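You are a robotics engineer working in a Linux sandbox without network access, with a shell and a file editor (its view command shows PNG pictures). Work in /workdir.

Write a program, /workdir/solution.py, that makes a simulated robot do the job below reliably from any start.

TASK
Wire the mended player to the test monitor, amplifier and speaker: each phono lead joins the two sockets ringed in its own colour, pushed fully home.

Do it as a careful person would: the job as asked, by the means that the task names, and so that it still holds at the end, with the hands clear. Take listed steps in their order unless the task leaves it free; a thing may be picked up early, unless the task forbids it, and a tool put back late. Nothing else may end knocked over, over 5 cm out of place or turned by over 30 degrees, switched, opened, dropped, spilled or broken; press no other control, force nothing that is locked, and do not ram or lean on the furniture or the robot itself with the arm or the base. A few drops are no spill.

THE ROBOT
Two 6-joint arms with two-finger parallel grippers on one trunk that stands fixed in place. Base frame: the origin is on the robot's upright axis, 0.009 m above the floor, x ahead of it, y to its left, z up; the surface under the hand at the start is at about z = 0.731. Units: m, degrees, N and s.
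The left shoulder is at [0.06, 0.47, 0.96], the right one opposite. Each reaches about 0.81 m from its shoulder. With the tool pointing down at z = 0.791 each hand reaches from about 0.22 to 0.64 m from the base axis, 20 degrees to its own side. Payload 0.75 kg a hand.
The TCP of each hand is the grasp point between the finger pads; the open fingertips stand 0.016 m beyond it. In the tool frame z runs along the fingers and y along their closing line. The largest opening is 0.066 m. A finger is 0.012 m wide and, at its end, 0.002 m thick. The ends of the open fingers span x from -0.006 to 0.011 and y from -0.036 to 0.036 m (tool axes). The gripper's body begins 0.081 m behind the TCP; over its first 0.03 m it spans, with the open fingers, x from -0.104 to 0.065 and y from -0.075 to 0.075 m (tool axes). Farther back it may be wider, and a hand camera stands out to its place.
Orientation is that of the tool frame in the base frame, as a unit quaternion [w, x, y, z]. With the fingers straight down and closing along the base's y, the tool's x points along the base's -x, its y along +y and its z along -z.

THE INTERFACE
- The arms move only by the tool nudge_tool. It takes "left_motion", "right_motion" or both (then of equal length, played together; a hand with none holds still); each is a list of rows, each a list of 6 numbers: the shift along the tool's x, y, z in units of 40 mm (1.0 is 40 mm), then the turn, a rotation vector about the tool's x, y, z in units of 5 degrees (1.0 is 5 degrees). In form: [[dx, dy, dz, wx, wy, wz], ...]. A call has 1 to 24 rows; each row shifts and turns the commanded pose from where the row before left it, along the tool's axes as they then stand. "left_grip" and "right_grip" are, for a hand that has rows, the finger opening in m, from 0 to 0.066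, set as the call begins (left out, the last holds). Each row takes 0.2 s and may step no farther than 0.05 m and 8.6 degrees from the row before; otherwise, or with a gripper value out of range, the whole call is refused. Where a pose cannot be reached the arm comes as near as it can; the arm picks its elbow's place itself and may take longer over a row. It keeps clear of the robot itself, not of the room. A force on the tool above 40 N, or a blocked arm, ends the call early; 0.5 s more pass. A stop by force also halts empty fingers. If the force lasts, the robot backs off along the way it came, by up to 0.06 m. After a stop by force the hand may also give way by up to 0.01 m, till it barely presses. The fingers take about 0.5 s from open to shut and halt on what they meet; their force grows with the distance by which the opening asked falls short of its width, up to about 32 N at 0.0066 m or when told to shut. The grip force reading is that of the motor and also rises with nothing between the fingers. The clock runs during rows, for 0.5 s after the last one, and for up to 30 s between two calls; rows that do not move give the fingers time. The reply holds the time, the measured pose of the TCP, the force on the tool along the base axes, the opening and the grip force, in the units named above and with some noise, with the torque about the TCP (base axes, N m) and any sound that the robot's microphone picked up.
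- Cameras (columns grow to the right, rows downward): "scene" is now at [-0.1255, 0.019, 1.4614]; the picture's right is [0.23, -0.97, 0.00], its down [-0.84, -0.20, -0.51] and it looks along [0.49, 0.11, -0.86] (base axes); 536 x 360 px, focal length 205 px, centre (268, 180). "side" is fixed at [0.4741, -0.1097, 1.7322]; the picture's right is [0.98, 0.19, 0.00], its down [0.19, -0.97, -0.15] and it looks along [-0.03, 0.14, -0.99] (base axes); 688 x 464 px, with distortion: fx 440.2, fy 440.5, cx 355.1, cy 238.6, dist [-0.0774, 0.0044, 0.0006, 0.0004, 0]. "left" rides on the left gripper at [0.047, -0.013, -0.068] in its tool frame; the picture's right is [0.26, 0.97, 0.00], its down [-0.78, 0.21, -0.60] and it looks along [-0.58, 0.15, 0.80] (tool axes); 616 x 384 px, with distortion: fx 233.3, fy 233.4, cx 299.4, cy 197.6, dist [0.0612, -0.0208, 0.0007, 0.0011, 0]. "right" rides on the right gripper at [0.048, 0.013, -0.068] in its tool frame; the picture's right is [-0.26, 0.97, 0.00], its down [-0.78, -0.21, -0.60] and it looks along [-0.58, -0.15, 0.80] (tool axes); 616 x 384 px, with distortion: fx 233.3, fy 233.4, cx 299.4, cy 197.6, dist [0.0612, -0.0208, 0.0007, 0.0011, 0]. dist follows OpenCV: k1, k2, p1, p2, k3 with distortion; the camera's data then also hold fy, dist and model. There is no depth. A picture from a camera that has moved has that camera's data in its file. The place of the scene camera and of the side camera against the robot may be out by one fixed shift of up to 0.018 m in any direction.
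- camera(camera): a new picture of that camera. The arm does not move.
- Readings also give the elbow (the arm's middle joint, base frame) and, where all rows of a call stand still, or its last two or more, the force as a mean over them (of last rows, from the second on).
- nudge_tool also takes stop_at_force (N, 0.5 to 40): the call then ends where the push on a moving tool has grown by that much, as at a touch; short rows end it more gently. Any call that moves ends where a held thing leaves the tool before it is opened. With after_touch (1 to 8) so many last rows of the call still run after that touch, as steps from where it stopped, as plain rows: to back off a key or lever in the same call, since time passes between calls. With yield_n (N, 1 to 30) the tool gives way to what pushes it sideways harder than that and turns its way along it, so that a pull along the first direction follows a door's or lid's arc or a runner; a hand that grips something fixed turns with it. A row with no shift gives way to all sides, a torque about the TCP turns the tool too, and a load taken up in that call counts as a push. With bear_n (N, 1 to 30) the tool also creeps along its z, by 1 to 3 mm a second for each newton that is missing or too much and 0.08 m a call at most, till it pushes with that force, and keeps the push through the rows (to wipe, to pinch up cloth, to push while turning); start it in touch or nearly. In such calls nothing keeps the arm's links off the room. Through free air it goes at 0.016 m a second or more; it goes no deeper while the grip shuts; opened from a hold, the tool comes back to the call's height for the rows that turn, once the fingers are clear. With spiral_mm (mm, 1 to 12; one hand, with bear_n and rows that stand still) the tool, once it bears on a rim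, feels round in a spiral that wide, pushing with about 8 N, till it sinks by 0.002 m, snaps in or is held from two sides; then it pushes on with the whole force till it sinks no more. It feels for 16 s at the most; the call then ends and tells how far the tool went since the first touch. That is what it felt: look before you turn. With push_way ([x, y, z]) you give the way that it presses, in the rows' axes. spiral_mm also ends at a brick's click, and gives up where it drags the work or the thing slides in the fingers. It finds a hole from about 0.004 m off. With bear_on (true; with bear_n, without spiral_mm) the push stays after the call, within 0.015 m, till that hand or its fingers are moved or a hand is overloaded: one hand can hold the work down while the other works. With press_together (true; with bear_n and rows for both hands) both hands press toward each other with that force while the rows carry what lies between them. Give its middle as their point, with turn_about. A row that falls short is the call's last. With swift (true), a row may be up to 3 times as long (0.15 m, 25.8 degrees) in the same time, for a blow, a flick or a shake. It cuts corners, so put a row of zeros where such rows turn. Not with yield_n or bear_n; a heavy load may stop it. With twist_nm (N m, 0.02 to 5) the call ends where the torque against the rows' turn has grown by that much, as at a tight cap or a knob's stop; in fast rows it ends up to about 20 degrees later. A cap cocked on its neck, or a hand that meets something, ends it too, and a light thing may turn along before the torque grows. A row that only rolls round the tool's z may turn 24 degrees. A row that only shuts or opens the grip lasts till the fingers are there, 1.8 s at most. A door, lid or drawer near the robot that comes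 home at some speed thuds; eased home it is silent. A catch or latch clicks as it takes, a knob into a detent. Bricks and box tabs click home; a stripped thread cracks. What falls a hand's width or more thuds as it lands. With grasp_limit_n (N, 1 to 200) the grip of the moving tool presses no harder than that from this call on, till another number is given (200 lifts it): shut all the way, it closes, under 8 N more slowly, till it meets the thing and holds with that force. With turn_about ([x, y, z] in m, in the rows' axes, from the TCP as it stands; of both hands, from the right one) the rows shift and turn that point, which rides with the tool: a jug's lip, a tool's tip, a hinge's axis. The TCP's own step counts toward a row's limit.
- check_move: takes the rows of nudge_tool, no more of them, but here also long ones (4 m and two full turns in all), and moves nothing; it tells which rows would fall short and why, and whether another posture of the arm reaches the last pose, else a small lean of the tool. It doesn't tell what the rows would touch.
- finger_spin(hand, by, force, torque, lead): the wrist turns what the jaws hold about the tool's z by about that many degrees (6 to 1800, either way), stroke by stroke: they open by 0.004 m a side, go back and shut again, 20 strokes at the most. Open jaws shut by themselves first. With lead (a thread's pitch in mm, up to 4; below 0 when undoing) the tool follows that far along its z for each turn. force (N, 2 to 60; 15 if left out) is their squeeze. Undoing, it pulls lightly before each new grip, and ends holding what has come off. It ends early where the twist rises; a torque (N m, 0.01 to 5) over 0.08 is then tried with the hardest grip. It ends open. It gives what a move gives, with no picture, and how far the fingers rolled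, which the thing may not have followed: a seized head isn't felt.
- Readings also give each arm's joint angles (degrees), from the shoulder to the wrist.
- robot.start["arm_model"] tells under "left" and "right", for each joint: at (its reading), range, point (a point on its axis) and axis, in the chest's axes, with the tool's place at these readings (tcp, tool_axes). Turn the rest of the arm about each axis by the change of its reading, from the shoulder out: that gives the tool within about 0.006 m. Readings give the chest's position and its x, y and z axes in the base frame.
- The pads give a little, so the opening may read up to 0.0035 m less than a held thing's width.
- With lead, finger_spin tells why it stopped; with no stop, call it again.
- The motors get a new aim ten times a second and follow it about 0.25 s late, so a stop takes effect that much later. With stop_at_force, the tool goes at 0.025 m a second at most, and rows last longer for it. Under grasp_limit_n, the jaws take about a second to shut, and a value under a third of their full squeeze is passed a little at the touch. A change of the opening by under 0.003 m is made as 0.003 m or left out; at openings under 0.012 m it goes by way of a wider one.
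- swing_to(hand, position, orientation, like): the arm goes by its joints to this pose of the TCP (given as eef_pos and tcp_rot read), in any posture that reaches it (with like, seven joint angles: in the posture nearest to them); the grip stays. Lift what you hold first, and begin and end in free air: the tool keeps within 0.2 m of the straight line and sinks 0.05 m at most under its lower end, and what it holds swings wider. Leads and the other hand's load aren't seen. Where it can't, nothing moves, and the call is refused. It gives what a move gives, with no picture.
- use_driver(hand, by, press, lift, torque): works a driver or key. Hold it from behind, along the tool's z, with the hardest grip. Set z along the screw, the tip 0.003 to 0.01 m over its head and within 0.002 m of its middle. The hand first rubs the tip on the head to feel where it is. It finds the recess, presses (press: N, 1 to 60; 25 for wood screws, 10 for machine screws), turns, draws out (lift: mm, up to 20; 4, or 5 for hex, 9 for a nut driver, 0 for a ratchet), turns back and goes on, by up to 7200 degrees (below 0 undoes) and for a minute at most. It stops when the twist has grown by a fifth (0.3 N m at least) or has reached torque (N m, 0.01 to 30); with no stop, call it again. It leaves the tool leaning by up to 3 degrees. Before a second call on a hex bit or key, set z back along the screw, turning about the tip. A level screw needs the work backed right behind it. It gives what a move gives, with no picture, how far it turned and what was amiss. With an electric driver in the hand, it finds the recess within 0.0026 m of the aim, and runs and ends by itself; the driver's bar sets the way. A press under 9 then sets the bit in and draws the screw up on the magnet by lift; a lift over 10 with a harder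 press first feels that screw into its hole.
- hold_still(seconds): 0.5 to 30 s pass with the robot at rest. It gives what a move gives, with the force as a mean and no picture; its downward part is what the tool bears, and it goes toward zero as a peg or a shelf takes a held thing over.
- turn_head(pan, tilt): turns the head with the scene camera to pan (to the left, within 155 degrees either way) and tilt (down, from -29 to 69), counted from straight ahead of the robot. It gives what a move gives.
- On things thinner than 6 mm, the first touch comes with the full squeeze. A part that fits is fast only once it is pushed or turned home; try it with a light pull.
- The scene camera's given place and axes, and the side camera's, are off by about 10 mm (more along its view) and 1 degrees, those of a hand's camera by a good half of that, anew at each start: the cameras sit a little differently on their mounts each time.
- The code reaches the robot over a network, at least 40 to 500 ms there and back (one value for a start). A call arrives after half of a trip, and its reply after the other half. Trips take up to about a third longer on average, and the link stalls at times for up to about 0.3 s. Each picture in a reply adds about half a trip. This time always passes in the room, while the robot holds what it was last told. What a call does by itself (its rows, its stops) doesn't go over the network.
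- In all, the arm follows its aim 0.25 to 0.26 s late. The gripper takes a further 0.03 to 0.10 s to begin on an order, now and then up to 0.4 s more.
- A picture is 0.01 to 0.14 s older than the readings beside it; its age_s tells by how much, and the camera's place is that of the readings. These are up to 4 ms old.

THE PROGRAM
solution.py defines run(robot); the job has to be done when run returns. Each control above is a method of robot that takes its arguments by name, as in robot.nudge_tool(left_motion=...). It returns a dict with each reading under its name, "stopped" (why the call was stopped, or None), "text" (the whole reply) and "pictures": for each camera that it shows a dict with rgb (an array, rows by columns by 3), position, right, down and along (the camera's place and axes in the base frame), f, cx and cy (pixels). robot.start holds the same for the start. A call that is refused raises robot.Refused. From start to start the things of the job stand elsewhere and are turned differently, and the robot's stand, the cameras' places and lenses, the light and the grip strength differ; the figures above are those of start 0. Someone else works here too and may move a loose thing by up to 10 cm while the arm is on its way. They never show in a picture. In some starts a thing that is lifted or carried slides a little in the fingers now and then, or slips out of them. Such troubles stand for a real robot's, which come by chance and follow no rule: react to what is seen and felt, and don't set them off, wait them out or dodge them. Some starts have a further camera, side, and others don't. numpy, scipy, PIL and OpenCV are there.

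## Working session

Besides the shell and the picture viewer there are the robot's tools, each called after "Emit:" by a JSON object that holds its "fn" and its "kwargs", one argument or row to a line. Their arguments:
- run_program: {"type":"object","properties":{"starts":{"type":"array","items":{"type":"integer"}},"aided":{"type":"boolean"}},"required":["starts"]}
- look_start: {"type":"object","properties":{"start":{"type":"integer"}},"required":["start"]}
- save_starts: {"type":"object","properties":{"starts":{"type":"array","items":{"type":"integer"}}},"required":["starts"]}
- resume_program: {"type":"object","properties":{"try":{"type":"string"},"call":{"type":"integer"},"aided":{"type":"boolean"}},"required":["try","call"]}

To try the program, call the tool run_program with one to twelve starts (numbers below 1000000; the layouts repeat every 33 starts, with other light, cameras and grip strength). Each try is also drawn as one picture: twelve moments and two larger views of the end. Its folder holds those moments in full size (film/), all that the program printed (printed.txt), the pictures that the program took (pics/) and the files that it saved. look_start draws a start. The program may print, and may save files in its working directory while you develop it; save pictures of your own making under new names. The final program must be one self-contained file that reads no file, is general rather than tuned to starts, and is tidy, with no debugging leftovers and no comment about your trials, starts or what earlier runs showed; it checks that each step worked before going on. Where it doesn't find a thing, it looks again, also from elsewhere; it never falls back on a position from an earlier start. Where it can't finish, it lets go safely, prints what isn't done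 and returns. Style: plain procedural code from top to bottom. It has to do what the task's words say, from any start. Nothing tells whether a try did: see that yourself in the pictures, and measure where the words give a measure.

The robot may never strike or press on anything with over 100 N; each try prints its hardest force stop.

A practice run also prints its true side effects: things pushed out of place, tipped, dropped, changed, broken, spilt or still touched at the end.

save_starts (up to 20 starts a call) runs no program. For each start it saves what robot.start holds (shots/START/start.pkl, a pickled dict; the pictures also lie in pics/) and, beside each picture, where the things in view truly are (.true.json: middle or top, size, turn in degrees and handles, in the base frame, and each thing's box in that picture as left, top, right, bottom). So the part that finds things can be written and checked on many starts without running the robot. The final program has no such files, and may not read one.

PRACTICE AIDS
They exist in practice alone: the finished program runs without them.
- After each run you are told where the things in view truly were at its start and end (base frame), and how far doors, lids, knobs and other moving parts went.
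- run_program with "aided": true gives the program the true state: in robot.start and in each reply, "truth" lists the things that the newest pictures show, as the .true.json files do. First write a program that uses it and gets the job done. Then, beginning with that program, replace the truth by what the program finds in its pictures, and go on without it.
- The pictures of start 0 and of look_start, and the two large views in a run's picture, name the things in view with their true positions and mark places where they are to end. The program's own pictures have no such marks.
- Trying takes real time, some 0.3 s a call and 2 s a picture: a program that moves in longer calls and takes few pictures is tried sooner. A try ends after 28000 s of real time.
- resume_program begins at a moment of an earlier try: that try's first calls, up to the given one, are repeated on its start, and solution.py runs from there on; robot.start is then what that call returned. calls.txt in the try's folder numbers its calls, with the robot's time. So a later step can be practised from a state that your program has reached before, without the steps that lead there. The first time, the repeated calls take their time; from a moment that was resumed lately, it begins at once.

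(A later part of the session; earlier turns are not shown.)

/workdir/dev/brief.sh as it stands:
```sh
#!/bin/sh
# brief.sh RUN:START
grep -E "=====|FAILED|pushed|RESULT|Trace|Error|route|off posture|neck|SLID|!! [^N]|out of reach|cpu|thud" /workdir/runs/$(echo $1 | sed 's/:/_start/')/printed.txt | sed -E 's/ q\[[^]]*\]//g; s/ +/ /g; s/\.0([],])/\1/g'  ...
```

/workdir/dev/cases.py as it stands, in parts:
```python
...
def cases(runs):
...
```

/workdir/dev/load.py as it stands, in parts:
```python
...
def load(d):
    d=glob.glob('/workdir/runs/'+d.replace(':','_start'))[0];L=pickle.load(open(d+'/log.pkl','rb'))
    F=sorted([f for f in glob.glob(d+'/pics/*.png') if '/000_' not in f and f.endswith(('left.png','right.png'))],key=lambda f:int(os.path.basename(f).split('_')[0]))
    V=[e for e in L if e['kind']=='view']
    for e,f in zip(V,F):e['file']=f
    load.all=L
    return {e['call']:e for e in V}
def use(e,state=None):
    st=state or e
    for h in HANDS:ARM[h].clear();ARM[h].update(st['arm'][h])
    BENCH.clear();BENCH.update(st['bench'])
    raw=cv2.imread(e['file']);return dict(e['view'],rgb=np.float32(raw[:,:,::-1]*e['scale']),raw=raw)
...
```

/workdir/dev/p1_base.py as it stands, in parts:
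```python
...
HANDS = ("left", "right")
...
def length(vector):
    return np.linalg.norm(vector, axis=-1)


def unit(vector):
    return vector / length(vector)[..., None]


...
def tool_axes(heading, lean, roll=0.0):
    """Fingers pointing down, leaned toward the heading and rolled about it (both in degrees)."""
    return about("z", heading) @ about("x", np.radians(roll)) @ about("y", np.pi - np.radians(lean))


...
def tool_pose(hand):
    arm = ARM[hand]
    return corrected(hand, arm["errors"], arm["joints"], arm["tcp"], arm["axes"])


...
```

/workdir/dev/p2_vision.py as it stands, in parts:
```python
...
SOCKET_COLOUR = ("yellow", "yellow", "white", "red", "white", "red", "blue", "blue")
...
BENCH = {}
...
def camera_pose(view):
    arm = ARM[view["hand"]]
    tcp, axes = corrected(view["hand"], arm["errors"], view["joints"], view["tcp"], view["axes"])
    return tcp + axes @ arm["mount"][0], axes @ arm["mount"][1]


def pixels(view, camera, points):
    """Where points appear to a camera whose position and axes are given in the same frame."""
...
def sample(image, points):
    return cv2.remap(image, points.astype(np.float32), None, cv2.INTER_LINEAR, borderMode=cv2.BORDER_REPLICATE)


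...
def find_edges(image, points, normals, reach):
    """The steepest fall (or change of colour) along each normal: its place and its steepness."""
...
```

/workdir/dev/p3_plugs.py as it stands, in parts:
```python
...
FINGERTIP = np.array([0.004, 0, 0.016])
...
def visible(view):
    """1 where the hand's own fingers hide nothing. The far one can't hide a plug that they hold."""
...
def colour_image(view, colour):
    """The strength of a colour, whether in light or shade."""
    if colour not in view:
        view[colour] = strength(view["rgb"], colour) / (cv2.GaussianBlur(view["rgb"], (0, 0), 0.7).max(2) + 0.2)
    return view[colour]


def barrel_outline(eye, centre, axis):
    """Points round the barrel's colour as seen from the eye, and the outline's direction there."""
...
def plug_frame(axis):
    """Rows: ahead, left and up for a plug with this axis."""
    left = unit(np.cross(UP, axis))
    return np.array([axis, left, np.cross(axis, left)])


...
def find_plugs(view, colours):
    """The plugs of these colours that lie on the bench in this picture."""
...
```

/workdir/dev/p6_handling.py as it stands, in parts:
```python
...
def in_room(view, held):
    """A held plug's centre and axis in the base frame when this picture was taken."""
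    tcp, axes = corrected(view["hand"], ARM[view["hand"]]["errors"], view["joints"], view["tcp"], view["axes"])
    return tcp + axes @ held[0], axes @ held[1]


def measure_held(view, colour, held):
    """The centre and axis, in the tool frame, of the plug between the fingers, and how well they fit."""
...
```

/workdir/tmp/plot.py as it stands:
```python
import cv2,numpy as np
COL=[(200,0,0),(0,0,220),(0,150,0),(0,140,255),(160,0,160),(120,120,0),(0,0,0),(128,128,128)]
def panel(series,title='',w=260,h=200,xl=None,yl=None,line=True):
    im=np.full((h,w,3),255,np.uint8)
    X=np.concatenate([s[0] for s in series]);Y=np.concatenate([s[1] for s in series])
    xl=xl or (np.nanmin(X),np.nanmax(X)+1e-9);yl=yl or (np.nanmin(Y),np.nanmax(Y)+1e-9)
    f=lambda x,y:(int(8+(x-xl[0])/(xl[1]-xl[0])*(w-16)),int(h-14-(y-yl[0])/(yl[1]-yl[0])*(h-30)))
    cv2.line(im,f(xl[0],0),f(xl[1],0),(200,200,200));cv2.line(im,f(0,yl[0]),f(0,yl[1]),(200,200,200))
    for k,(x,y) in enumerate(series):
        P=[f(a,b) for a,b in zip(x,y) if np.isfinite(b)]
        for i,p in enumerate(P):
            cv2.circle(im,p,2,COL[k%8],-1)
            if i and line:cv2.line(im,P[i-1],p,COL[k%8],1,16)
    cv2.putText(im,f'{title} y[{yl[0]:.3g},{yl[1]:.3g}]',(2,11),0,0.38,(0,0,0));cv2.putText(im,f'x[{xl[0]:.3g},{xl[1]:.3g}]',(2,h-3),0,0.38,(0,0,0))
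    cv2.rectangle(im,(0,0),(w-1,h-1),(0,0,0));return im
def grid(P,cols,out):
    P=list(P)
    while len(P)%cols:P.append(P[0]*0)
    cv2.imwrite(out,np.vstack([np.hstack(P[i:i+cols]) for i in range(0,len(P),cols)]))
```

```bash
cd /workdir && sh dev/brief.sh 010:1 150; echo; sh dev/brief.sh 010:9 150
```

```text
[40] ===== right 35/0/0 c0.0 (red, [385, -61], 88) -> right 35/None/12 c1.2 3
[84] pushed v0 27 4.149 10.929 [-25.3 -18. 6.7] True
[115] ===== left 0/0/0 c0.0 (white, [415, 122], -54) -> left 0/0/0 c0.0 (white, [321, 78], 30)
[150] ===== left 43/15/0 c0.2 (white, [378, 85], -43) -> left 43/None/0 c2.2 2
[164] SLID
[205] !! stopped in row 4 (left hand): the force on the tool passed its limit at 40 N (the readings are from after the stop); the commanded pose is no
[227] ===== left 35/-15/0 c0.2 (yellow, [354, 17], -70) -> left 35/None/0 c0.6 1
[246] SLID
[281] !! stopped in row 2 (left hand): the force on the tool passed its limit at 40 N (the readings are from after the stop); the commanded pose is no
[295] ===== left 35/-15/0 c0.2 (yellow, [487, 148], 45) -> left 35/None/0 c0.6 1
[297] !! None ["left hand out of reach, approached as far as the arm can: row 15 (row 15: the arm cant take that pose from this posture; short by 0.01
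[298] !! None ["left hand out of reach, approached as far as the arm can: row 1 (row 1: the arm cant take that pose from this posture; short by 0.016 
[307] FAILED pick
[308] !! None ["left hand out of reach, approached as far as the arm can: row 12 (row 12: the arm cant take that pose from this posture; short by 0.00
[317] ===== right 43/15/0 c1.6 (white, [487, 50], -5) -> right 43/None/0 c0.7 4
[334] SLID
[334] FAILED push
[369] ===== right 30/200/0 c3.6 (yellow, [501, 27], -127) -> right 30/180/0 c0.3 (yellow, [362, 61], -90)
[372] FAILED pick
[373] !! stopped in row 2 (right hand): the force on the tool passed its limit at 73 N (the readings are from after the stop); the commanded pose is n
[374] !! None ["right hand out of reach, approached as far as the arm can: row 15 (row 15: the arm cant take that pose from this posture; short by 0.0
[399] ===== right 43/0/0 c0.0 (blue, [297, -141], 91) -> right 43/None/0 c0.9 7
[416] SLID
[442] pushed v1 19 1.191 18.371 [-17.1 1.2 0.7] True
[448] !! None ["right hand out of reach, approached as far as the arm can: row 4 (row 4: the arm cant take that pose from this posture; short by 0.007
[449] !! None ["right hand out of reach, approached as far as the arm can: row 1 (row 1: the arm cant take that pose from this posture; short by 0.018
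[466] ===== left 35/0/0 c0.0 (yellow, [292, 8], -98) -> left 35/None/0 c0.6 1
[510] pushed v0 25 0.792 13.871 [-22.4 3.4 4.1] True
[541] ===== right 35/0/0 c0.0 (red, [340, -59], 88) -> right 35/None/0 c0.6 5
[585] pushed v1 24 4.527 17.195 [-15.9 0.1 -5.6] True
[608] ===== right 43/0/0 c0.0 (blue, [341, -140], 91) -> right 43/None/0 c0.8 6
[610] !! None ["right hand out of reach, approached as far as the arm can: row 13 (row 13: the arm cant take that pose from this posture; short by 0.0
[611] !! None ["right hand out of reach, approached as far as the arm can: row 1 (row 1: the arm cant take that pose from this posture; short by 0.017
[626] SLID
[629] SLID
[629] FAILED push
[653] ===== right 35/0/0 c0.0 (blue, [342, -139], 94) -> right 35/None/-12 c0.9 6
[693] pushed v0 21 2.743 18.609 [-26.6 -8.5 5.3] True
[716] ===== right 27/0/0 c0.1 (white, [400, -23], 58) -> right 27/None/0 c0.9 4
[729] FAILED push
[747] ===== left 43/-30/0 c1.0 (white, [271, -7], -70) -> left 43/None/0 c0.8 2
[817] !! stopped in row 3 (left hand): the arm was blocked (hand on something outside); the commanded pose is now the measured one [stopped in row 3 (
[826] ===== right 27/15/0 c0.7 (white, [307, 43], 16) -> right 27/None/0 c1.3 4
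[846] SLID
[877] pushed v0 26 1.05 17.79 [-27.1 -11.4 6.4] True
[907] ===== right 0/0/0 c0.6 (yellow, [436, -64], 136) -> right 0/0/0 c0.0 (yellow, [349, -41], -30)
[909] FAILED pick
[934] ===== right 0/180/0 c0.6 (yellow, [437, -65], 137) -> right 0/180/0 c0.0 (yellow, [349, -41], -30)
[937] FAILED pick
[964] ===== left 30/200/10 c2.7 (white, [505, 30], 93) -> left 30/180/0 c0.0 (white, [349, -41], 90)
[971] FAILED pick
[996] ===== left 30/220/0 c3.3 (white, [505, 30], 93) -> left 30/180/0 c0.0 (white, [337, 78], 30)
[1007] !! stopped in row 4 (left hand): the arm was blocked (hand on something outside); the commanded pose is now the measured one [stopped in row 4 
[1012] FAILED pick
[1037] ===== left 30/235/0 c4.3 (white, [512, 32], 98) -> left 30/180/0 c0.0 (white, [337, 78], 30)
[1045] !! stopped in row 4 (left hand): the force on the tool passed its limit at 44 N (the readings are from after the stop); the commanded pose is n
[1047] !! stopped in row 5 (left hand): the force on the tool passed its limit at 45 N (the readings are from after the stop); the commanded pose is n
[1049] !! stopped in row 4 (left hand): the force on the tool passed its limit at 40 N (the readings are from after the stop); the commanded pose is n
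[1053] FAILED pick
[1055] RESULT {3: True, 7: True, 1: True, 5: True, 6: True, 4: True}
[1055] cpu 166.024

[61] ===== right 0/0/-10 c0.9 (red, [415, -101], 103) -> right 0/0/0 c0.0 (red, [322, -114], 90)
[100] ===== right 35/0/0 c0.0 (red, [372, -111], 102) -> right 35/None/0 c1.1 5
[115] SLID
[147] pushed v1 30 5.286 21.462 [-15.7 7.6 -7.8] True
[178] ===== left 43/15/0 c0.2 (yellow, [394, 48], -45) -> left 43/None/0 c0.7 0
[192] SLID
[228] !! stopped in row 2 (left hand): the arm was blocked (hand on something outside); the commanded pose is now the measured one [stopped in row 2 (
[232] SLID
[232] FAILED push
[261] ===== left 43/0/0 c0.0 (white, [338, 105], -71) -> left 43/None/0 c1.8 2
[308] pushed v1 30 5.34 14.29 [-17.8 2.2 -2.4] True
[339] ===== left 43/0/0 c0.0 (yellow, [382, 56], -32) -> left 43/None/0 c1.1 0
[351] FAILED push
[370] ===== left 43/0/0 c0.0 (yellow, [384, 57], -32) -> left 43/None/0 c1.5 0
[385] FAILED push
[401] ===== left 35/15/0 c0.2 (yellow, [388, 55], -34) -> left 35/None/0 c1.9 1
[448] !! stopped in row 2 (left hand): the held thing left the tool; the commanded pose is now the measured one [stopped in row 2 (left hand): the hel
[478] ===== left 35/0/0 c0.0 (yellow, [409, 199], 17) -> left 35/None/0 c1.9 1
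[493] SLID
[535] !! stopped in row 3 (left hand): the arm was blocked (hand on something outside); the commanded pose is now the measured one [stopped in row 3 (
[565] ===== left 27/-30/0 c2.8 (yellow, [425, 179], 68) -> left 27/None/0 c2.2 1
[580] SLID
[580] FAILED push
[615] ===== left 35/-30/0 c0.7 (yellow, [421, 176], 48) -> left 35/None/0 c1.9 1
[627] FAILED push
[657] ===== left 43/180/0 c0.2 (yellow, [418, 172], -160) -> left 43/180/0 c0.1 (yellow, [291, 329], -90)
[701] ===== left 43/-15/0 c0.2 (yellow, [295, 346], 99) -> left 43/None/0 c1.9 0
[720] SLID
[745] !! stopped in row 2 (left hand): the force on the tool passed its limit at 40 N (the readings are from after the stop); the commanded pose is no
[749] SLID
[749] FAILED push
[785] ===== left 43/-15/0 c0.2 (yellow, [305, 341], 101) -> left 43/None/0 c2.3 0
[798] SLID
[800] SLID
[837] pushed v1 31 -2.415 25.588 [-21.2 -8. -7.2] False
[868] ===== left 43/0/0 c0.0 (yellow, [387, 304], 46) -> left 43/None/0 c2.3 0
[883] SLID
[908] !! stopped in row 2 (left hand): the force on the tool passed its limit at 44 N (the readings are from after the stop); the commanded pose is no
[938] ===== right 43/15/0 c0.2 (blue, [237, -43], 119) -> right 43/None/0 c0.7 7
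[952] off posture [ 24.5 11.1 140.5 43.7 -13.4 -29.7] [ 24.5 8.8 138.5 55.3 -14.1 -41.4]
[982] pushed v1 22 5.581 21.056 [-12.5 3.5 -9.1] True
[988] !! None ["right hand out of reach, approached as far as the arm can: row 4 (row 4: the arm cant take that pose from this posture; short by 0.012
[989] !! None ["right hand out of reach, approached as far as the arm can: row 1 (row 1: the arm cant take that pose from this posture; short by 0.015
[990] !! None ["right hand out of reach, approached as far as the arm can: row 1 (row 1: the arm cant take that pose from this posture; short by 0.018
[1013] ===== left 43/-40/0 c1.9 (yellow, [413, 281], 84) -> left 43/0/0 c0.0 (yellow, [331, 334], 30)
[1026] FAILED pick
[1052] ===== left 43/15/0 c0.2 (yellow, [359, 16], -47) -> left 43/None/0 c0.7 1
[1090] pushed v0 22 -1.831 16.24 [-18.1 -0.6 0.2] True
[1121] ===== right 35/0/0 c0.0 (red, [320, -113], 124) -> right 35/None/12 c1.2 3
[1136] SLID
[1136] FAILED push
[1169] ===== right 27/0/0 c0.2 (red, [337, 1], 66) -> right 27/None/24 c1.5 3
[1214] pushed v1 27 2.634 9.963 [-12.4 -5.5 1.6] True
[1245] ===== right 43/160/0 c0.4 (white, [296, 90], -60) -> right 43/180/0 c0.0 (white, [327, -151], -60)
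[1246] !! None ["right hand out of reach, approached as far as the arm can: row 20 (row 20: the arm cant take that pose from this posture; short by 0.
[1266] RESULT {5: True, 2: True, 7: True, 1: True, 3: True}
[1266] cpu 143.715
```

```bash
cd /workdir && cat dev/load.py dev/show.py dev/cases.py tmp/t12.py tmp/t13.py; ls runs/010_start1 runs/010_start1/pics | head -20
```

```text
# exec(open('dev/load.py').read()); E=load('007_start0') -> {call id: entry}; v=use(E[id]) restores ARM/BENCH and gives the view
import pickle,glob,os,sys,time
for _f in sorted(glob.glob('/workdir/dev/p[0-9]*.py')):exec(open(_f).read())
exec(open('/workdir/tmp/plot.py').read())
np.set_printoptions(precision=2,suppress=True,linewidth=200)
DEBUG=KEEP=lambda *a,**k:0
def load(d):
    d=glob.glob('/workdir/runs/'+d.replace(':','_start'))[0];L=pickle.load(open(d+'/log.pkl','rb'))
    F=sorted([f for f in glob.glob(d+'/pics/*.png') if '/000_' not in f and f.endswith(('left.png','right.png'))],key=lambda f:int(os.path.basename(f).split('_')[0]))
    V=[e for e in L if e['kind']=='view']
    for e,f in zip(V,F):e['file']=f
    load.all=L
    return {e['call']:e for e in V}
def use(e,state=None):
    st=state or e
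    for h in HANDS:ARM[h].clear();ARM[h].update(st['arm'][h])
    BENCH.clear();BENCH.update(st['bench'])
    raw=cv2.imread(e['file']);return dict(e['view'],rgb=np.float32(raw[:,:,::-1]*e['scale']),raw=raw)
def crop(v,c=None,size=160,zoom=2,marks=(),text=''):
    c=np.round(pixels(v,ARM[v['hand']]['mount'],np.array([0.004,0,0.0135])) if c is None else c)
    im=cv2.resize(cv2.getRectSubPix(v['raw'],(size+1,size+1),tuple(map(float,c))),None,fx=zoom,fy=zoom,interpolation=cv2.INTER_CUBIC)
    for k,m in enumerate(marks):
        for q in np.reshape(m,(-1,2)):cv2.circle(im,tuple(np.round(((q-c+size/2+.5)*zoom-.5)*16).astype(int)),16,[(255,0,255),(255,255,0),(0,255,0)][k%3],-1,16,4)
    im=np.ascontiguousarray(im[::-1,::-1]);cv2.putText(im,f"{v.get('id','')} {text}",(3,12),0,0.42,(255,255,0),1);return im
# show.py RUN:START cols size|0 zoom ids...  -> tmp/a.png (upright crops round the grip; size 0 = whole picture); a-b gives a range
exec(open('/workdir/dev/load.py').read())
if os.path.exists('tmp/a.png'):os.remove('tmp/a.png')
E=load(sys.argv[1]);size=int(sys.argv[3]);zoom=float(sys.argv[4]);L=[]
for a in sys.argv[5:]:
    if ':' in a:E=load(a);continue
    lo,hi=map(int,(a.split('-')*2)[:2])
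    for i in [i for i in E if lo<=i<=hi] or [min(E,key=lambda i:abs(i-lo))]:
        v=use(E[i])
        if size:L.append(crop(v,None,size,zoom))
        else:
            im=cv2.resize(v['raw'][::-1,::-1][100:],None,fx=zoom,fy=zoom,interpolation=cv2.INTER_AREA);cv2.putText(im,f"{i} {v['hand']}",(3,12),0,0.45,(255,255,0),1);L.append(im)
grid(L,int(sys.argv[2]),'tmp/a.png')
import re
def true_in_socket(e,socket):
    T=e['truth'] or []
    d=[t for t in T if DEVICE_NAMES[SOCKET_DEVICE[socket]] in t['name']]
    if not d:return None
    yaw=np.radians(d[0]['yaw']+90);F=plug_frame(direction(yaw))
    P=[((np.array(t['centre'])-d[0]['centre'])@F.T-[-[.1014,.105,.105,.1045][SOCKET_DEVICE[socket]],SOCKET_OFFSET[socket],0.0355-d[0]['size'][2]/2],t['tilt']) for t in T if t['name']==SOCKET_COLOUR[socket]+' phono plug']
    return min(P,key=lambda p:length(p[0]),default=None)
def cases(runs):
    for d in runs:
        E=load(d);G=[];last=-99;txt=open('/workdir/runs/'+d.replace(':','_start')+'/printed.txt').read()
        J=[(int(a),int(l),int(s)) for a,l,s in re.findall(r'\[(\d+)\] ===== \w+ (-?\d+)/.*\] (\d)\n',txt)]
        for e in load.all:
            if e['kind']=='push':
                if e['call']-last>6:G.append([])
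                G[-1].append(e);last=e['call']
        for g in G:
            j=[j for j in J if j[0]<g[0]['call']][-1]
            yield d,j[1],j[2],[E[i] for i in sorted(E) if j[0]<i<=g[0]['call']],g
exec(open('/workdir/dev/load.py').read())
L=[]
for d in('010:0','010:1','010:9','010:19'):
    E=load(d);G=[];last=-99
    for e in load.all:
        if e['kind']=='push':
            if e['call']-last>6:G.append([])
            G[-1].append(e);last=e['call']
    for g in G:
        if g[-1]['snapped']:continue
        for i in sorted(i for i in E if i<=g[0]['call'])[-2:]:
            v=use(E[i]);v['raw']=np.uint8(255*(v['raw']/255)**.75);L.append(crop(v,None,110,2,(),d))
grid(L,8,'tmp/a.png')
exec(open('/workdir/dev/load.py').read());exec(open('/workdir/dev/cases.py').read());np.set_printoptions(precision=1)
for d,lean,s,V,g in cases(('010:0','010:1','010:9','010:19')):
    if len(V)!=6:continue
    col=SOCKET_COLOUR[s];T=true_in_socket(V[5],s);A=tool_axes(0,lean)
    held=(FINGERTIP+[.0025,0,.002]@A,A[0]);H=[];shots=[]
    for e in V[3:5]:v=use(e);held=measure_held(v,col,held)[0];H.append(held)
    place=socket_pose(s)[0];rings=[ring_position(r) for r in find_rings(v) if r['colour']==col];place=min(rings,key=lambda r:length(r-place)) if rings and min(length(r-place) for r in rings)<.03 and length(rings[0]-place)>.008 else place
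    shots=[(v,in_room(v,held))];place,s1=fit_socket(shots,s,place);v=use(V[5]);shots.append((v,in_room(v,held)));place,s2=fit_socket(shots,s,place)
    F=plug_frame(direction(socket_pose(s)[1]));pitch=np.radians(T[1]-90)*SG if 0 else np.radians(T[1]-90)
    out=''
    for h in H:
        c,a=in_room(v,h);out+=' | %s %4.1f'%((F@(c+.005*a-place)+[.014,0,0]-T[0])*1000,np.degrees(a[2]-pitch))
    t0=tool_pose(v['hand'])[0];k=min(g,key=lambda e:abs(T[0][0]+(corrected(e['hand'],*[e['arm'][e['hand']][n] for n in('errors','joints','tcp','axes')])[0]-t0)@F[0]+.013))
    t1,A1=corrected(k['hand'],*[k['arm'][k['hand']][n] for n in('errors','joints','tcp','axes')]);tip=held[0]+PIN_TIP*held[1]
    mv=F@(t1+A1@tip-t0-tool_pose(v['hand'])[1]@tip)
    print(d,g[0]['call'],col[0],s,lean,'OK ' if g[-1]['snapped'] else 'no ','tip',((T[0]+[0,0,.025*pitch]+mv)*1000)[1:],T[1],out,s1,s2)
runs/010_start1:
calls.txt
film
film.png
log.pkl
pics
printed.txt
solution.py

runs/010_start1/pics:
000_left.json
000_left.png
000_right.json
000_right.png
000_scene.json
000_scene.png
000_side.json
000_side.png
002_left.json
002_left.png
```

```bash
cd /workdir && awk -F'[][]' '$2>=369 && $2<=376' runs/010_start1/printed.txt | cut -c1-700; echo; grep -h "out of reach" runs/010_start*/printed.txt | sed -E 's/.*(\[[0-9]+\]).*\(row/\1 (row/' | cut -c1-300 | head -24; sed -n '370,376p' runs/010_start1/calls.txt | cut -c1-300
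```

```text
[369] scan 7 of 7 r(340,-59,88) y(291,8,-99) b(341,-140,90 c1.0) b(297,-140,91) w(316,-12,-165) w(398,-26,53) y(501,27,-127)
[369] ===== right 30/200/0 c3.6 q[  44   64   48 -159  -43  139] ('yellow', [501.0, 27.0], -127) -> right 30/180/0 c0.3 q[  55   53   71 -149  -35  123] ('yellow', [362.0, 61.0], -90)
[372]  look True [0.3 0.8 0. ] 6.202 [11.7 -6.8  0.3] 0.281 0.031
[372] FAILED pick
[373]   !! stopped in row 2 (right hand): the force on the tool passed its limit at 73 N (the readings are from after the stop); the commanded pose is now the measured one ['stopped in row 2 (right hand): the force on the tool passed its limit at 73 N (the readings are from after the stop); the commanded pose is now the measured one']
[374]   !! None ["right hand out of reach, approached as far as the arm can: row 15 (row 15: the arm can't take that pose from this posture; short by 0.003 m and 2.0 degrees)"]

[297] (row 15: the arm can't take that pose from this posture; short by 0.014 m and 3.0 degrees)"]
[298] (row 1: the arm can't take that pose from this posture; short by 0.016 m and 3.0 degrees)"]
[308] (row 12: the arm can't take that pose from this posture; short by 0.005 m and 4.0 degrees)"]
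[374] (row 15: the arm can't take that pose from this posture; short by 0.003 m and 2.0 degrees)"]
[448] (row 4: the arm can't take that pose from this posture; short by 0.007 m and 2.0 degrees)"]
[449] (row 1: the arm can't take that pose from this posture; short by 0.018 m and 5.0 degrees)"]
[610] (row 13: the arm can't take that pose from this posture; short by 0.004 m and 1.0 degrees)"]
[611] (row 1: the arm can't take that pose from this posture; short by 0.017 m and 4.0 degrees)"]
[988] (row 4: the arm can't take that pose from this posture; short by 0.012 m and 4.0 degrees)"]
[989] (row 1: the arm can't take that pose from this posture; short by 0.015 m and 4.0 degrees)"]
[990] (row 1: the arm can't take that pose from this posture; short by 0.018 m and 5.0 degrees)"]
[1246] (row 20: the arm can't take that pose from this posture; short by 0.015 m and 3.0 degrees)"]
370 766.7 s nudge_tool
371 772.2 s nudge_tool
372 772.4 s camera
373 773.7 s nudge_tool
374 777.5 s nudge_tool
375 782.4 s nudge_tool
376 782.5 s camera
```

```bash
cd /workdir && python3 dev/show.py 010:1 3 0 0.8 295-307 369-373 907-909 934-937
```

```text
(no output)
```

View /workdir/tmp/a.png

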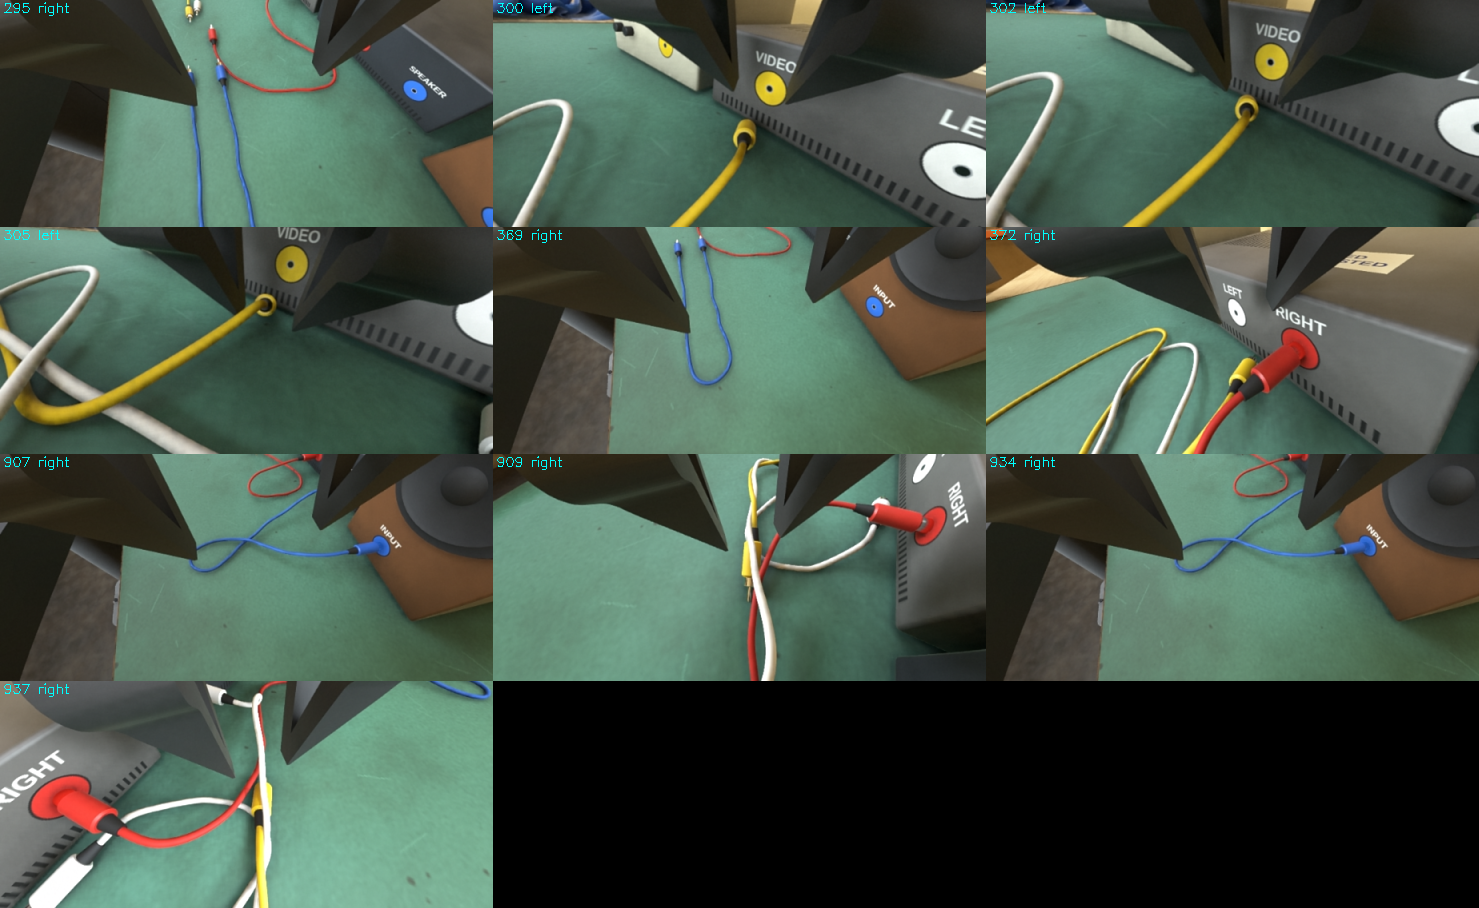

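```bash
cd /workdir && cat > tmp/t14.py <<'E'
exec(open('/workdir/dev/load.py').read());np.set_printoptions(precision=3)
for d,ids in (('010:1',(295,300,305,311,372,376,446,451,608,613)),('010:9',(986,992,1245,1249))):
    E=load(d)
    for i in ids:
        j=min(E,key=lambda k:abs(k-i));e=E[j]
        print(d,j,*[ '%s %s %s %.0f'%(h[0],np.degrees(e['arm'][h]['joints']).round(),e['arm'][h]['tcp'],e['arm'][h]['opening']*1000) for h in HANDS])
E
python3 tmp/t14.py; python3 - <<'E'
import pickle
s=pickle.load(open('/workdir/shots/1/start.pkl','rb'))
for j in s['arm_model']['left']['joints'] if 'joints' in s['arm_model']['left'] else s['arm_model']['left'].items(): print(j)
print(s['text'][:1500])
E
```

```text
010:1 295 l [-19. -33. 130.   5.  70. -20.] [0.282 0.41  1.014] 66 r [ 38.  13. 108.  -2.  58. -52.] [ 0.37  -0.237  0.887] 66
010:1 300 l [ -49.   46.   79. -138.  -55.   77.] [0.489 0.143 0.788] 29 r [ 22. -32. 128.  -7.  68.  23.] [ 0.296 -0.401  1.021] 66
010:1 305 l [ -50.   51.   78. -137.  -55.   71.] [0.479 0.138 0.754] 29 r [ 22. -32. 128.  -7.  68.  23.] [ 0.296 -0.401  1.021] 66
010:1 310 l [-49.  29.  82.   0.  72.  41.] [0.367 0.114 0.89 ] 66 r [ 22. -32. 128.  -7.  68.  23.] [ 0.296 -0.401  1.021] 66
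010:1 372 l [-19. -33. 129.   5.  71. -20.] [0.283 0.41  1.02 ] 66 r [  45.   58.   49. -163.  -51.  143.] [0.486 0.022 0.804] 27
010:1 376 l [-19. -33. 129.   5.  71. -20.] [0.283 0.41  1.02 ] 66 r [ 52.  28.  82.  -2.  67. -38.] [ 0.362 -0.089  0.894] 66
010:1 447 l [-19. -33. 128.   5.  71. -20.] [0.284 0.411 1.02 ] 66 r [ 27.  16. 133.  67. -22. -42.] [ 0.46  -0.345  0.828] 28
010:1 451 l [-19. -33. 128.   5.  71. -20.] [0.284 0.411 1.02 ] 66 r [ 53.  29.  80.  -4.  68. -38.] [ 0.367 -0.088  0.894] 66
010:1 608 l [-15.   0. 124.  -1.  58.  75.] [0.352 0.39  0.892] 66 r [ 23. -33. 129.  -8.  66.  24.] [ 0.296 -0.397  1.026] 66
010:1 613 l [-18. -33. 129.   4.  71. -20.] [0.283 0.411 1.019] 66 r [ 34.  27. 122. -98. -38.  49.] [ 0.328 -0.14   0.797] 28
010:9 987 l [-22. -32. 128.   8.  68. -19.] [0.297 0.4   1.022] 66 r [ 30.  16. 139.  46. -14. -29.] [ 0.405 -0.311  0.799] 28
010:9 992 l [-22. -32. 128.   8.  68. -19.] [0.297 0.4   1.022] 66 r [ 41.   7. 115.  -3.  61. -47.] [ 0.324 -0.251  0.892] 66
010:9 1245 l [-22. -32. 128.   7.  68. -19.] [0.298 0.398 1.022] 66 r [ 19.  -6. 130.  -2.  58. -70.] [ 0.316 -0.388  0.895] 66
010:9 1248 l [-22. -32. 128.   7.  68. -19.] [0.298 0.398 1.022] 66 r [  58.   47.   80. -126.  -30.   95.] [0.31  0.082 0.791] 30
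('at', [51.79, 16.33, 0.0, 74.59, -0.02, 90.46, 51.54])
('range', [[-175.0, 175.0], [-104.0, 70.0], [0.0, 0.0], [2.0, 178.0], [-175.0, 175.0], [-105.0, 126.0], [-175.0, 175.0]])
('point', [[0.06, 0.47, -0.048], [0.06, 0.47, 0.0], [0.06, 0.47, 0.0], [0.1475, 0.3588, 0.2712], [0.2712, 0.2017, 0.268], [0.3331, 0.1232, 0.2664], [0.3316, 0.1252, 0.1617]])
('axis', [[0.0, 0.0, -1.0], [0.7857, 0.6186, 0.0], [0.0, 0.0, 0.0], [0.7857, 0.6186, 0.0], [-0.6185, 0.7856, 0.016], [0.7857, 0.6186, 0.0003], [0.0146, -0.0191, 0.9997]])
('slides', [False, False, False, False, False, False, False])
('tcp', [0.3302, 0.127, 0.0667])
('tool_axes', [[-0.9999, 0.0033, 0.0139], [0.0036, 0.9998, 0.019], [-0.0138, 0.0191, -0.9997]])
t: 0.0
left_eef_pos: [0.33, 0.1268, 1.0265]
left_tcp_rot: [-0.007, 0.002, 1.0, 0.01]
left_force: [-0.8, 0.3, -0.1]
left_wrist_torque: [-0.02, 0.03, -0.04]
left_gripper_width: 0.0659
left_grip_force: 0.0
left_joint angles: [51.8, 16.3, 0.0, 74.6, 0.0, 90.5, 51.5]
left_elbow: [0.1479, 0.3592, 1.231]
right_eef_pos: [0.3727, -0.1871, 0.9912]
right_tcp_rot: [-0.009, -0.001, 1.0, -0.008]
right_force: [0.0, 0.1, -0.1]
right_wrist_torque: [0.02, 0.02, 0.0]
right_gripper_width: 0.0659
right_grip_force: 0.0
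right_joint angles: [42.1, 14.0, 0.0, 84.8, 0.0, 82.6, 41.9]
right_elbow: [0.157, -0.383, 1.237]
chest position: [0.0, -0.0, 0.9601]
chest axes: [[1.0, 0.0, 0.0], [0.0, 1.0, 0.0], [0.0, 0.0, 1.0]]
head pan, tilt: [5.9, 45.2]
```

```bash
cd /workdir; time python3 tmp/t13.py; python3 - <<'E'
exec(open('/workdir/dev/load.py').read())
E=load('010:0');e=E[sorted(E)[30]];print([t for t in e['truth'] if 'plug' in t['name'] or 'player' in t['name']][:3])
E
```

```text
010:0 66 r 5 27 OK  tip [-1.   0.7] 89  | [ 1.6  1.2 -1.4]  0.9 | [ 1.5  1.1 -1.4]  1.3 18 18
010:0 137 r 3 43 OK  tip [-1.   0.8] 88  | [ 1.6  1.4 -1. ]  1.5 | [ 1.2  1.3 -0.9]  1.8 48 15
010:0 253 w 2 35 OK  tip [ 0.6 -0.8] 89  | [-0.1 -1.2  0.9]  0.7 | [-0.2 -1.   0.6]  0.2 48 12
010:0 358 b 7 43 OK  tip [2.6 1.4] 87  | [ 7.3 -1.9 -2.9]  0.7 | [ 5.4 -2.  -2.6]  2.7 48 12
010:0 474 y 1 35 OK  tip [ 0.6 -1.1] 87  | [-1.1  0.2 -0.5] -4.4 | [-0.8 -0.   0.4]  2.9 48 9
010:0 553 y 0 43 OK  tip [0.9 0.4] 90  | [-0.2  0.2 -0.6]  0.0 | [-0.1  0.3 -0.2]  2.7 48 11
010:0 601 b 6 35 OK  tip [0.2 2.1] 89  | [ 5.5 -0.6 -2.8]  1.8 | [ 5.2 -0.8 -2.9]  2.2 40 19
010:0 672 w 4 35 no  tip [-1.  -5.1] 89  | [-3.8 -0.3  1.5]  1.2 | [-3.5 -0.4  1.4]  1.8 42 18
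010:0 951 w 4 35 no  tip [-1.9 -5.4] 89  | [0.1 0.5 0.1]  0.6 | [ 0.3  0.6 -0.1]  2.2 48 19
010:1 57 r 3 35 OK  tip [1.1 0.8] 89  | [ 2.6 -0.2 -0.4]  0.9 | [ 2.1 -0.3 -0.3]  0.9 48 13
010:1 169 w 2 43 no  tip [ 1.7 -5.4] 85  | [-2.2 -0.1 -3.9] -15.9 | [-0.9 -0.1  2.2]  6.3 48 16
010:1 247 y 1 35 no  tip [ 1.9 -6.2] 88  | [-1.3 -1.3  1.2]  1.9 | [-1.6 -1.3  1.3]  2.0 48 17
010:1 423 b 7 43 OK  tip [3.4 0.5] 89  | [ 2.1 -3.  -0.7] -1.5 | [-0.5 -2.8 -0.1]  0.8 48 11
010:1 485 y 1 35 OK  tip [ 1.4 -0.5] 88  | [-0.1 -0.9  0. ]  1.9 | [-0.4 -1.   0.3]  2.3 48 12
010:1 561 r 5 35 OK  tip [-0.2  0.3] 90  | [ 2.  -0.5 -0.6]  0.3 | [ 1.4 -0.6 -0.2]  0.9 48 14
010:1 672 b 6 35 OK  tip [-0.2  0.7] 91  | [ 3.3 -0.4 -0.4] -0.3 | [ 2.3 -0.6 -0.4]  1.1 48 12
010:1 770 w 2 43 no  tip [ 1.4 -3.2] 90  | [-3.5 -1.1  1. ]  0.4 | [-3.3 -1.   0.7] -0.1 48 12
010:1 851 w 4 27 OK  tip [1.7 1.3] 87  | [ 0.1 -0.2  1.6]  2.5 | [-0.1  0.   1.5]  4.5 48 16
010:9 117 r 5 35 OK  tip [-0.9 -1.3] 90  | [ 3.4 -1.  -0.9]  0.2 | [ 2.9 -0.9 -0.9]  0.8 48 15
010:9 196 y 0 43 no  tip [-0.6 -0.9] 91  | [-4.6  0.5  0.6] -5.2 | [-4.5  0.8  1.3] -1.0 33 13
010:9 278 w 2 43 OK  tip [ 1.  -0.3] 89  | [-1.1 -1.1  0.1]  0.9 | [-1.1 -1.   0.1]  0.8 48 11
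010:9 420 y 1 35 no  tip [ 1.3 -1.9] 90  | [-6.1 -1.6  2. ]  0.1 | [-5.2 -1.7  2.6]  3.9 48 10
010:9 495 y 1 35 no  tip [ 1.8 -6.7] 88  | [-5.5 -1.5  2. ]  1.2 | [-5.7 -1.5  2.1]  1.3 48 15
010:9 722 y 0 43 no  tip [ 6.3 -9.7] 86  | [ 7.3 -1.3 -0.2]  4.1 | [ 6.7 -1.4 -0.2]  4.9 48 9
010:9 806 y 0 43 no  tip [1.6 5. ] 87  | [-0.5 -1.3 -2. ] -6.4 | [-0.1 -2.4 -0. ]  3.2 48 11
010:9 886 y 0 43 no  tip [ 4.9 -8.3] 90  | [-1.1 -2.5 -0.5]  0.5 | [-1.3 -2.1  0.1]  1.7 43 8
010:9 960 b 7 43 OK  tip [ 0.8 -0.3] 90  | [ 2.5 -1.  -0.4]  0.4 | [ 2.3 -0.8 -0.4]  0.6 33 9
010:9 1068 y 1 43 OK  tip [-1.7 -0. ] 90  | [-4.4 -0.5  0.5] -0.1 | [-4.2 -0.7  0.3]  1.4 48 12
010:9 1187 r 3 27 OK  tip [-0.4  1.1] 89  | [ 2.7 -0.4 -1.5]  1.1 | [ 2.5 -0.4 -1.5]  0.9 48 17
010:19 151 b 6 35 no  tip [-1.9 -5. ] 91  | [ 3.4 -0.5 -0.7] -1.0 | [ 3.3 -0.5 -0.7]  0.9 48 18
010:19 222 r 5 35 no  tip [-3.1 -5.7] 89  | [ 1.6  1.  -0.3]  0.7 | [ 1.2  0.9 -0.2]  0.9 48 20
010:19 360 b 7 43 OK  tip [0.8 0.7] 89  | [ 0.4 -0.8 -0.7]  0.8 | [-0.4 -0.9 -0.5]  1.1 48 18
010:19 416 w 4 35 no  tip [ 1.3 -3. ] 89  | [-1.9 -0.1  1.9]  0.5 | [-1.4 -0.1  1.9]  2.7 48 20
010:19 506 y 1 43 OK  tip [-0.  -0.9] 90  | [0.8 0.  0.4]  0.4 | [ 0.8 -0.1  0.5]  1.1 48 13
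010:19 571 y 0 43 OK  tip [-2.1  0. ] 89  | [-0.3  1.3 -0.1]  0.4 | [-0.2  1.2  0.1]  1.7 48 15
010:19 745 r 5 43 OK  tip [1.1 0.1] 89  | [ 4.4 -0.6 -0.7]  0.4 | [ 2.9 -0.6 -0.6]  1.4 48 15
010:19 890 w 4 43 OK  tip [ 1.  -0.6] 89  | [-3.9  0.4  0.9] -2.3 | [-3.6  0.5  0.6]  0.4 48 15
010:19 959 r 3 35 OK  tip [-0.9  2.2] 89  | [ 2.6  1.  -1.9]  0.9 | [ 1.7  0.8 -1.4]  0.8 48 21
[{'name': 'yellow phono plug', 'centre': [0.289, 0.137, 0.737], 'size': [0.012, 0.012, 0.05], 'yaw': -25.0, 'tilt': 90, 'foot_top_z': [0.731, 0.744]}, {'name': 'yellow phono plug', 'centre': [0.329, 0.12, 0.737], 'size': [0.012, 0.012, 0.05], 'yaw': -28.0, 'tilt': 90, 'foot_top_z': [0.731, 0.744]}, {'name': 'white phono plug', 'centre': [0.454, 0.067, 0.737], 'size': [0.012, 0.012, 0.05], 'yaw': 170.0, 'tilt': 90, 'foot_top_z': [0.731, 0.744]}]
real	0m9.234s
user	0m9.297s
sys	0m0.181s
```

```bash
cd /workdir && cat > tmp/t15.py <<'E'
exec(open('/workdir/dev/load.py').read());exec(open('/workdir/dev/cases.py').read());np.set_printoptions(precision=1)
def fit2(shots, colour, centre, axis, spread, reaches=(0.003, 0.002, 0.001)):
    frame = plug_frame(axis)
    def plug(x): return centre + x[:3] @ frame, unit(np.r_[1, x[3:5]] @ frame)
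    def parts(x): return [((pixels(view, camera, barrel_outline(camera[0], *plug(x))[0]) - found) * normals).sum(1)+x[5] for (view, camera), (found, normals, usable) in zip(shots, edges)]
    def misfit(x): return np.concatenate([p[e[2]] for p,e in zip(parts(x),edges)] + [0.5 * x / spread])
    x = np.zeros(6)
    for reach in reaches:
        edges, in_sight = [], 0
        for view, camera in shots:
            points, ways = barrel_outline(camera[0], *plug(x))
            outline = pixels(view, camera, points)
            normals = unit(pixels(view, camera, points + 1e-4 * ways) - outline)[:, ::-1] * [1, -1]
            clear = sample(visible(view), outline + np.multiply.outer([0, 2], normals)).min(0) > 0
            found, steepness = find_edges(colour_image(view, colour).clip(-0.1, 0.3), outline, normals,
                                          max(round(reach * view["lens"][0, 0] / length(centre - camera[0])), 3))
            edges.append((find_edges(view["rgb"], found, normals, 2)[0], normals, clear & (steepness > 0.05)))
            in_sight += max(clear.sum(), 20)
        x = least_squares(misfit, x, loss="soft_l1", f_scale=0.5, x_scale="jac", max_nfev=8).x
    fit2.edges=edges;fit2.parts=[np.where(e[2],p,np.nan) for p,e in zip(parts(x),edges)]
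    return *plug(x), np.sum(abs(misfit(x)[:-6]) < 0.9) / in_sight,x[5]
if __name__=='__main__':
  R=[];import warnings;warnings.simplefilter('ignore')
  for d,lean,s,V,g in cases(('010:0','010:1','010:9','010:19')):
    if len(V)!=6:continue
    col=SOCKET_COLOUR[s];A=tool_axes(0,lean)
    vs=[use(e) for e in V[:3]];c,a=in_room(vs[2],(FINGERTIP+[.0025,0,.002]@A,A[0]))
    p=min(find_plugs(vs[0],[col]),key=lambda p:length(p['centre']-c),default=None)
    if p and length(p['centre']-c)<.02:c,a=p['centre'],p['axis']
    for n in (1,2,3):c,a,sh,b=fit2([(v,camera_pose(v)) for v in vs[:n]],col,c,a,np.array([.01,.01,.001,.3,.005,.5]))
    tcp,axes=tool_pose(vs[2]['hand']);h=(c-tcp)@axes
    v=use(V[3]);h1=measure_held(v,col,(FINGERTIP+[.0025,0,.002]@A,A[0]))[0]
    res=' '.join(str(np.array([np.nanmedian(p[i]) for i in(slice(0,9),slice(16,25),slice(9,16),slice(25,32))])) for p in fit2.parts[::2])
    R.append((col,'%s %4d %s %d z%4.1f b%4.1f sh%.2f'%(d,g[0]['call'],col[0],lean,(c[2]-BENCH['table'])*1000,b,sh),A@(h-FINGERTIP)*1000,A@(h1[0]-h)*1000,res))
  for r in sorted(R,key=lambda r:r[0]):print(*r[1:])
E
python3 tmp/t15.py
```

```text
010:0  358 b 43 z 5.1 b-0.5 sh0.93 [-1.9  0.6  2.9] [ 4.5 -1.2 -1.6] [-0.2 -0.   0.1 -0. ] [ 0.4 -0.1 -0.2  0. ]
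010:0  601 b 35 z 9.0 b-0.5 sh0.95 [-1.9  1.7  4.6] [ 3.5 -2.  -2.8] [-0.2  0.3  0.1 -0.1] [ 0.5 -0.4 -0.1 -0.1]
010:1  423 b 43 z 7.5 b-0.4 sh0.95 [-1.2 -0.1  2.1] [ 2.8 -0.4 -0.2] [ 0.2 -0.5  0.   0.3] [ 0.2  0.3 -0.  -0.3]
010:1  672 b 35 z 7.4 b-0.3 sh0.97 [-0.5  0.3  2.5] [ 1.8 -0.8 -0.6] [ 0.1 -0.3  0.2  0. ] [ 0.4 -0.2  0.  -0.2]
010:9  960 b 43 z 5.6 b-0.2 sh0.90 [-1.1  0.5  2.1] [ 0.1 -0.8 -0.2] [-0.1  0.1 -0.  -0.1] [-0.3  0.2 -0.2 -0.5]
010:19  151 b 35 z 6.6 b-0.1 sh0.93 [ 1.7 -0.3  2.4] [ 2.   0.1 -0.4] [0.  0.1 0.3 0.1] [-0.1 -0.3 -0.3  0.2]
010:19  360 b 43 z 6.7 b-0.1 sh0.95 [ 2.  -0.   1.6] [ 0.4 -0.  -0.1] [-0.4  0.2  0.2 -0.1] [ 0.3 -0.2 -0.2 -0.1]
010:0   66 r 27 z 6.7 b-0.1 sh0.99 [1.9 0.8 4.1] [ 1.4 -0.8 -0.2] [ 0.2 -0.1  0.2  0.1] [-0.1  0.3  0.2 -0.6]
010:0  137 r 43 z 6.1 b-0.3 sh0.94 [-0.1  0.8  2.7] [ 2.8 -0.9 -1. ] [-0.1 -0.1  0.1  0.2] [ 0.   0.  -0.1  0.1]
010:1   57 r 35 z 7.7 b-0.3 sh0.97 [ 0.3 -0.2  3. ] [ 1.5 -0.2 -0.9] [ 0.3 -0.4  0.   0.2] [-0.1  0.2  0.1 -0.3]
010:1  561 r 35 z 8.2 b-0.4 sh0.96 [-1.3  1.3  3.2] [ 2.8 -1.9 -1.3] [ 0.1 -0.4  0.1  0.3] [ 0.   0.   0.2 -0.1]
010:9  117 r 35 z 6.4 b-0.2 sh0.95 [ 1.1 -0.1  2.8] [ 1.2 -0.3 -0.3] [-0.1  0.   0.2  0.5] [-0.3 -0.1 -0.2  0.1]
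010:9 1187 r 27 z 5.7 b-0.0 sh0.94 [1.  0.2 3.2] [ 1.6 -0.5 -0.4] [ 0.  -0.3 -0.   0.9] [-0.4  0.4 -0.5 -0.1]
010:19  222 r 35 z 6.9 b-0.1 sh0.97 [1.5 1.2 2.6] [ 1.2 -1.3 -0.4] [-0.1 -0.  -0.   0. ] [-0.1  0.3  0.2  0.2]
010:19  745 r 43 z 7.4 b-0.5 sh0.86 [-0.1 -0.3  1.9] [ 2.6 -0.1 -0.5] [-0.1 -0.7 -0.2  0.2] [0.7 0.3 0.  0.2]
010:19  959 r 35 z 8.3 b-0.5 sh0.96 [-1.8 -0.4  4.2] [ 1.9  0.  -1.6] [-0.2  0.1  0.1 -0.1] [-0.   0.3  0.1 -0.2]
010:0  253 w 35 z 6.9 b 0.3 sh0.98 [4.8 1.1 0.3] [-1.9 -1.4  1.1] [-0.2 -0.   0.   0.3] [ 0.5 -0.2  0.  -0.3]
010:0  672 w 35 z 5.8 b 0.1 sh0.90 [ 3.6 -1.6  2.6] [0.9 2.4 1. ] [-0.1  0.   0.1  0.2] [-0.2  0.1  0.1  0.2]
010:0  951 w 35 z 5.9 b 0.2 sh0.89 [ 3.2 -1.9  1.3] [-0.3  2.1  0.6] [ 0.  -0.   0.3 -0. ] [-0.2  0.1  0.   1.3]
010:1  169 w 43 z 6.8 b 0.1 sh0.98 [3.2 0.5 1. ] [-1.7 -0.8 -2.3] [-0.3  0.1  0.   0.4] [ 0.1 -0.1  0.5 -0.3]
010:1  770 w 43 z 6.0 b 0.5 sh0.96 [5.6 1.2 0.2] [-2.6 -1.3  1.6] [-0.5  0.5  0.6 -0.5] [-0.  -0.1 -0.4  0.4]
010:1  851 w 27 z 7.7 b 0.1 sh0.89 [4.2 0.1 2.3] [-1.1  0.   0.8] [-0.3  0.1  0.7  0.2] [ 0.5 -0.5 -0.4 -0.3]
010:9  278 w 43 z 7.5 b 0.0 sh0.97 [3.6 0.4 2.5] [-0.8 -0.6 -0.1] [-0.5  0.4 -0.4  0.4] [ 0.3 -0.1  0.4 -0.4]
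010:19  416 w 35 z10.3 b 0.4 sh0.76 [3.1 0.8 0.6] [-0.  -0.6  1. ] [-0.2  0.2 -0.1  0.1] [-0.1  0.1 -0.3 -0.1]
010:19  890 w 43 z 6.7 b 0.2 sh0.83 [5.3 4.3 1.3] [-2.  -4.1  2.6] [-0.1 -0.   0.6 -0.6] [ 0.4 -0.5 -0.   0.5]
010:0  474 y 35 z 6.2 b 0.2 sh0.96 [3.2 0.2 1.8] [-0.8 -0.1  0.6] [-0.2  0.2 -0.2 -0.1] [ 0.4 -0.2  0.3 -0.1]
010:0  553 y 43 z 6.0 b 0.1 sh0.95 [ 2.7 -0.5  1.9] [-0.5  0.6  0.3] [-0.4  0.3 -0.3 -0.1] [ 0.5 -0.2  0.7 -0.3]
010:1  247 y 35 z 7.1 b 0.3 sh0.80 [3.4 1.  1.7] [-0.7 -1.3  1.3] [ 0.3 -0.3  0.2  0.3] [-1.   1.   0.3 -0.4]
010:1  485 y 35 z 6.5 b 0.3 sh0.95 [4.4 0.3 1.7] [-1.8 -0.3  0.5] [ 0.1 -0.1  0.2 -0.2] [ 0.   0.1 -0.  -0.1]
010:9  196 y 43 z 7.6 b 0.3 sh0.99 [5.  0.7 1.7] [-2.3 -1.5  0.6] [ 0.  -0.2 -0.1  0.1] [ 0.1 -0.  -0.1  0.1]
010:9  420 y 35 z 7.1 b 0.5 sh0.99 [ 6.1 -0.4 -1. ] [-3.6 -1.2  1.2] [-0.1 -0.1 -0.1  0.1] [ 0.2  0.   0.  -0.1]
010:9  495 y 35 z 7.6 b 0.5 sh0.99 [ 7.9  1.  -1.6] [-5.5 -1.2  1.6] [-0.3  0.   0.1  0.2] [ 0.3  0.1 -0.2 -0.2]
010:9  722 y 43 z10.3 b-0.3 sh0.73 [-3.8 -1.4  3.3] [ 5.5  3.7 -0.6] [-0.3  0.1 -0.2 -0.6] [ 0.1  0.6  0.4 -0.6]
010:9  806 y 43 z 9.3 b-0.4 sh0.95 [-2.7  0.1  3.4] [-0.   1.1 -1.3] [-0.3 -0.3 -0.  -0.1] [0.3 0.2 0.1 0.1]
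010:9  886 y 43 z 9.3 b 0.3 sh0.95 [ 6.3  1.5 -0.9] [-3.3 -1.7  0.1] [-0.4  0.1  0.3  0.1] [ 0.3 -0.2  0.5 -0.4]
010:9 1068 y 43 z 6.4 b 0.4 sh0.96 [ 5.1  0.1 -0.1] [-2.3 -0.7  0.3] [-0.4 -0.1 -0.1 -0. ] [ 0.2  0.2  0.1 -0. ]
010:19  506 y 43 z 7.7 b 0.1 sh0.96 [ 0.8 -0.2  1.6] [0.4 0.3 0.2] [ 0.  -0.1  0.1 -0.2] [ 0.1  0.1  0.1 -0. ]
010:19  571 y 43 z 8.0 b 0.0 sh0.96 [ 2.3 -0.4  1.9] [-0.6  0.5  0.2] [-0.1 -0.1  0.1 -0.3] [ 0.2 -0.1  0.3 -0.2]
```

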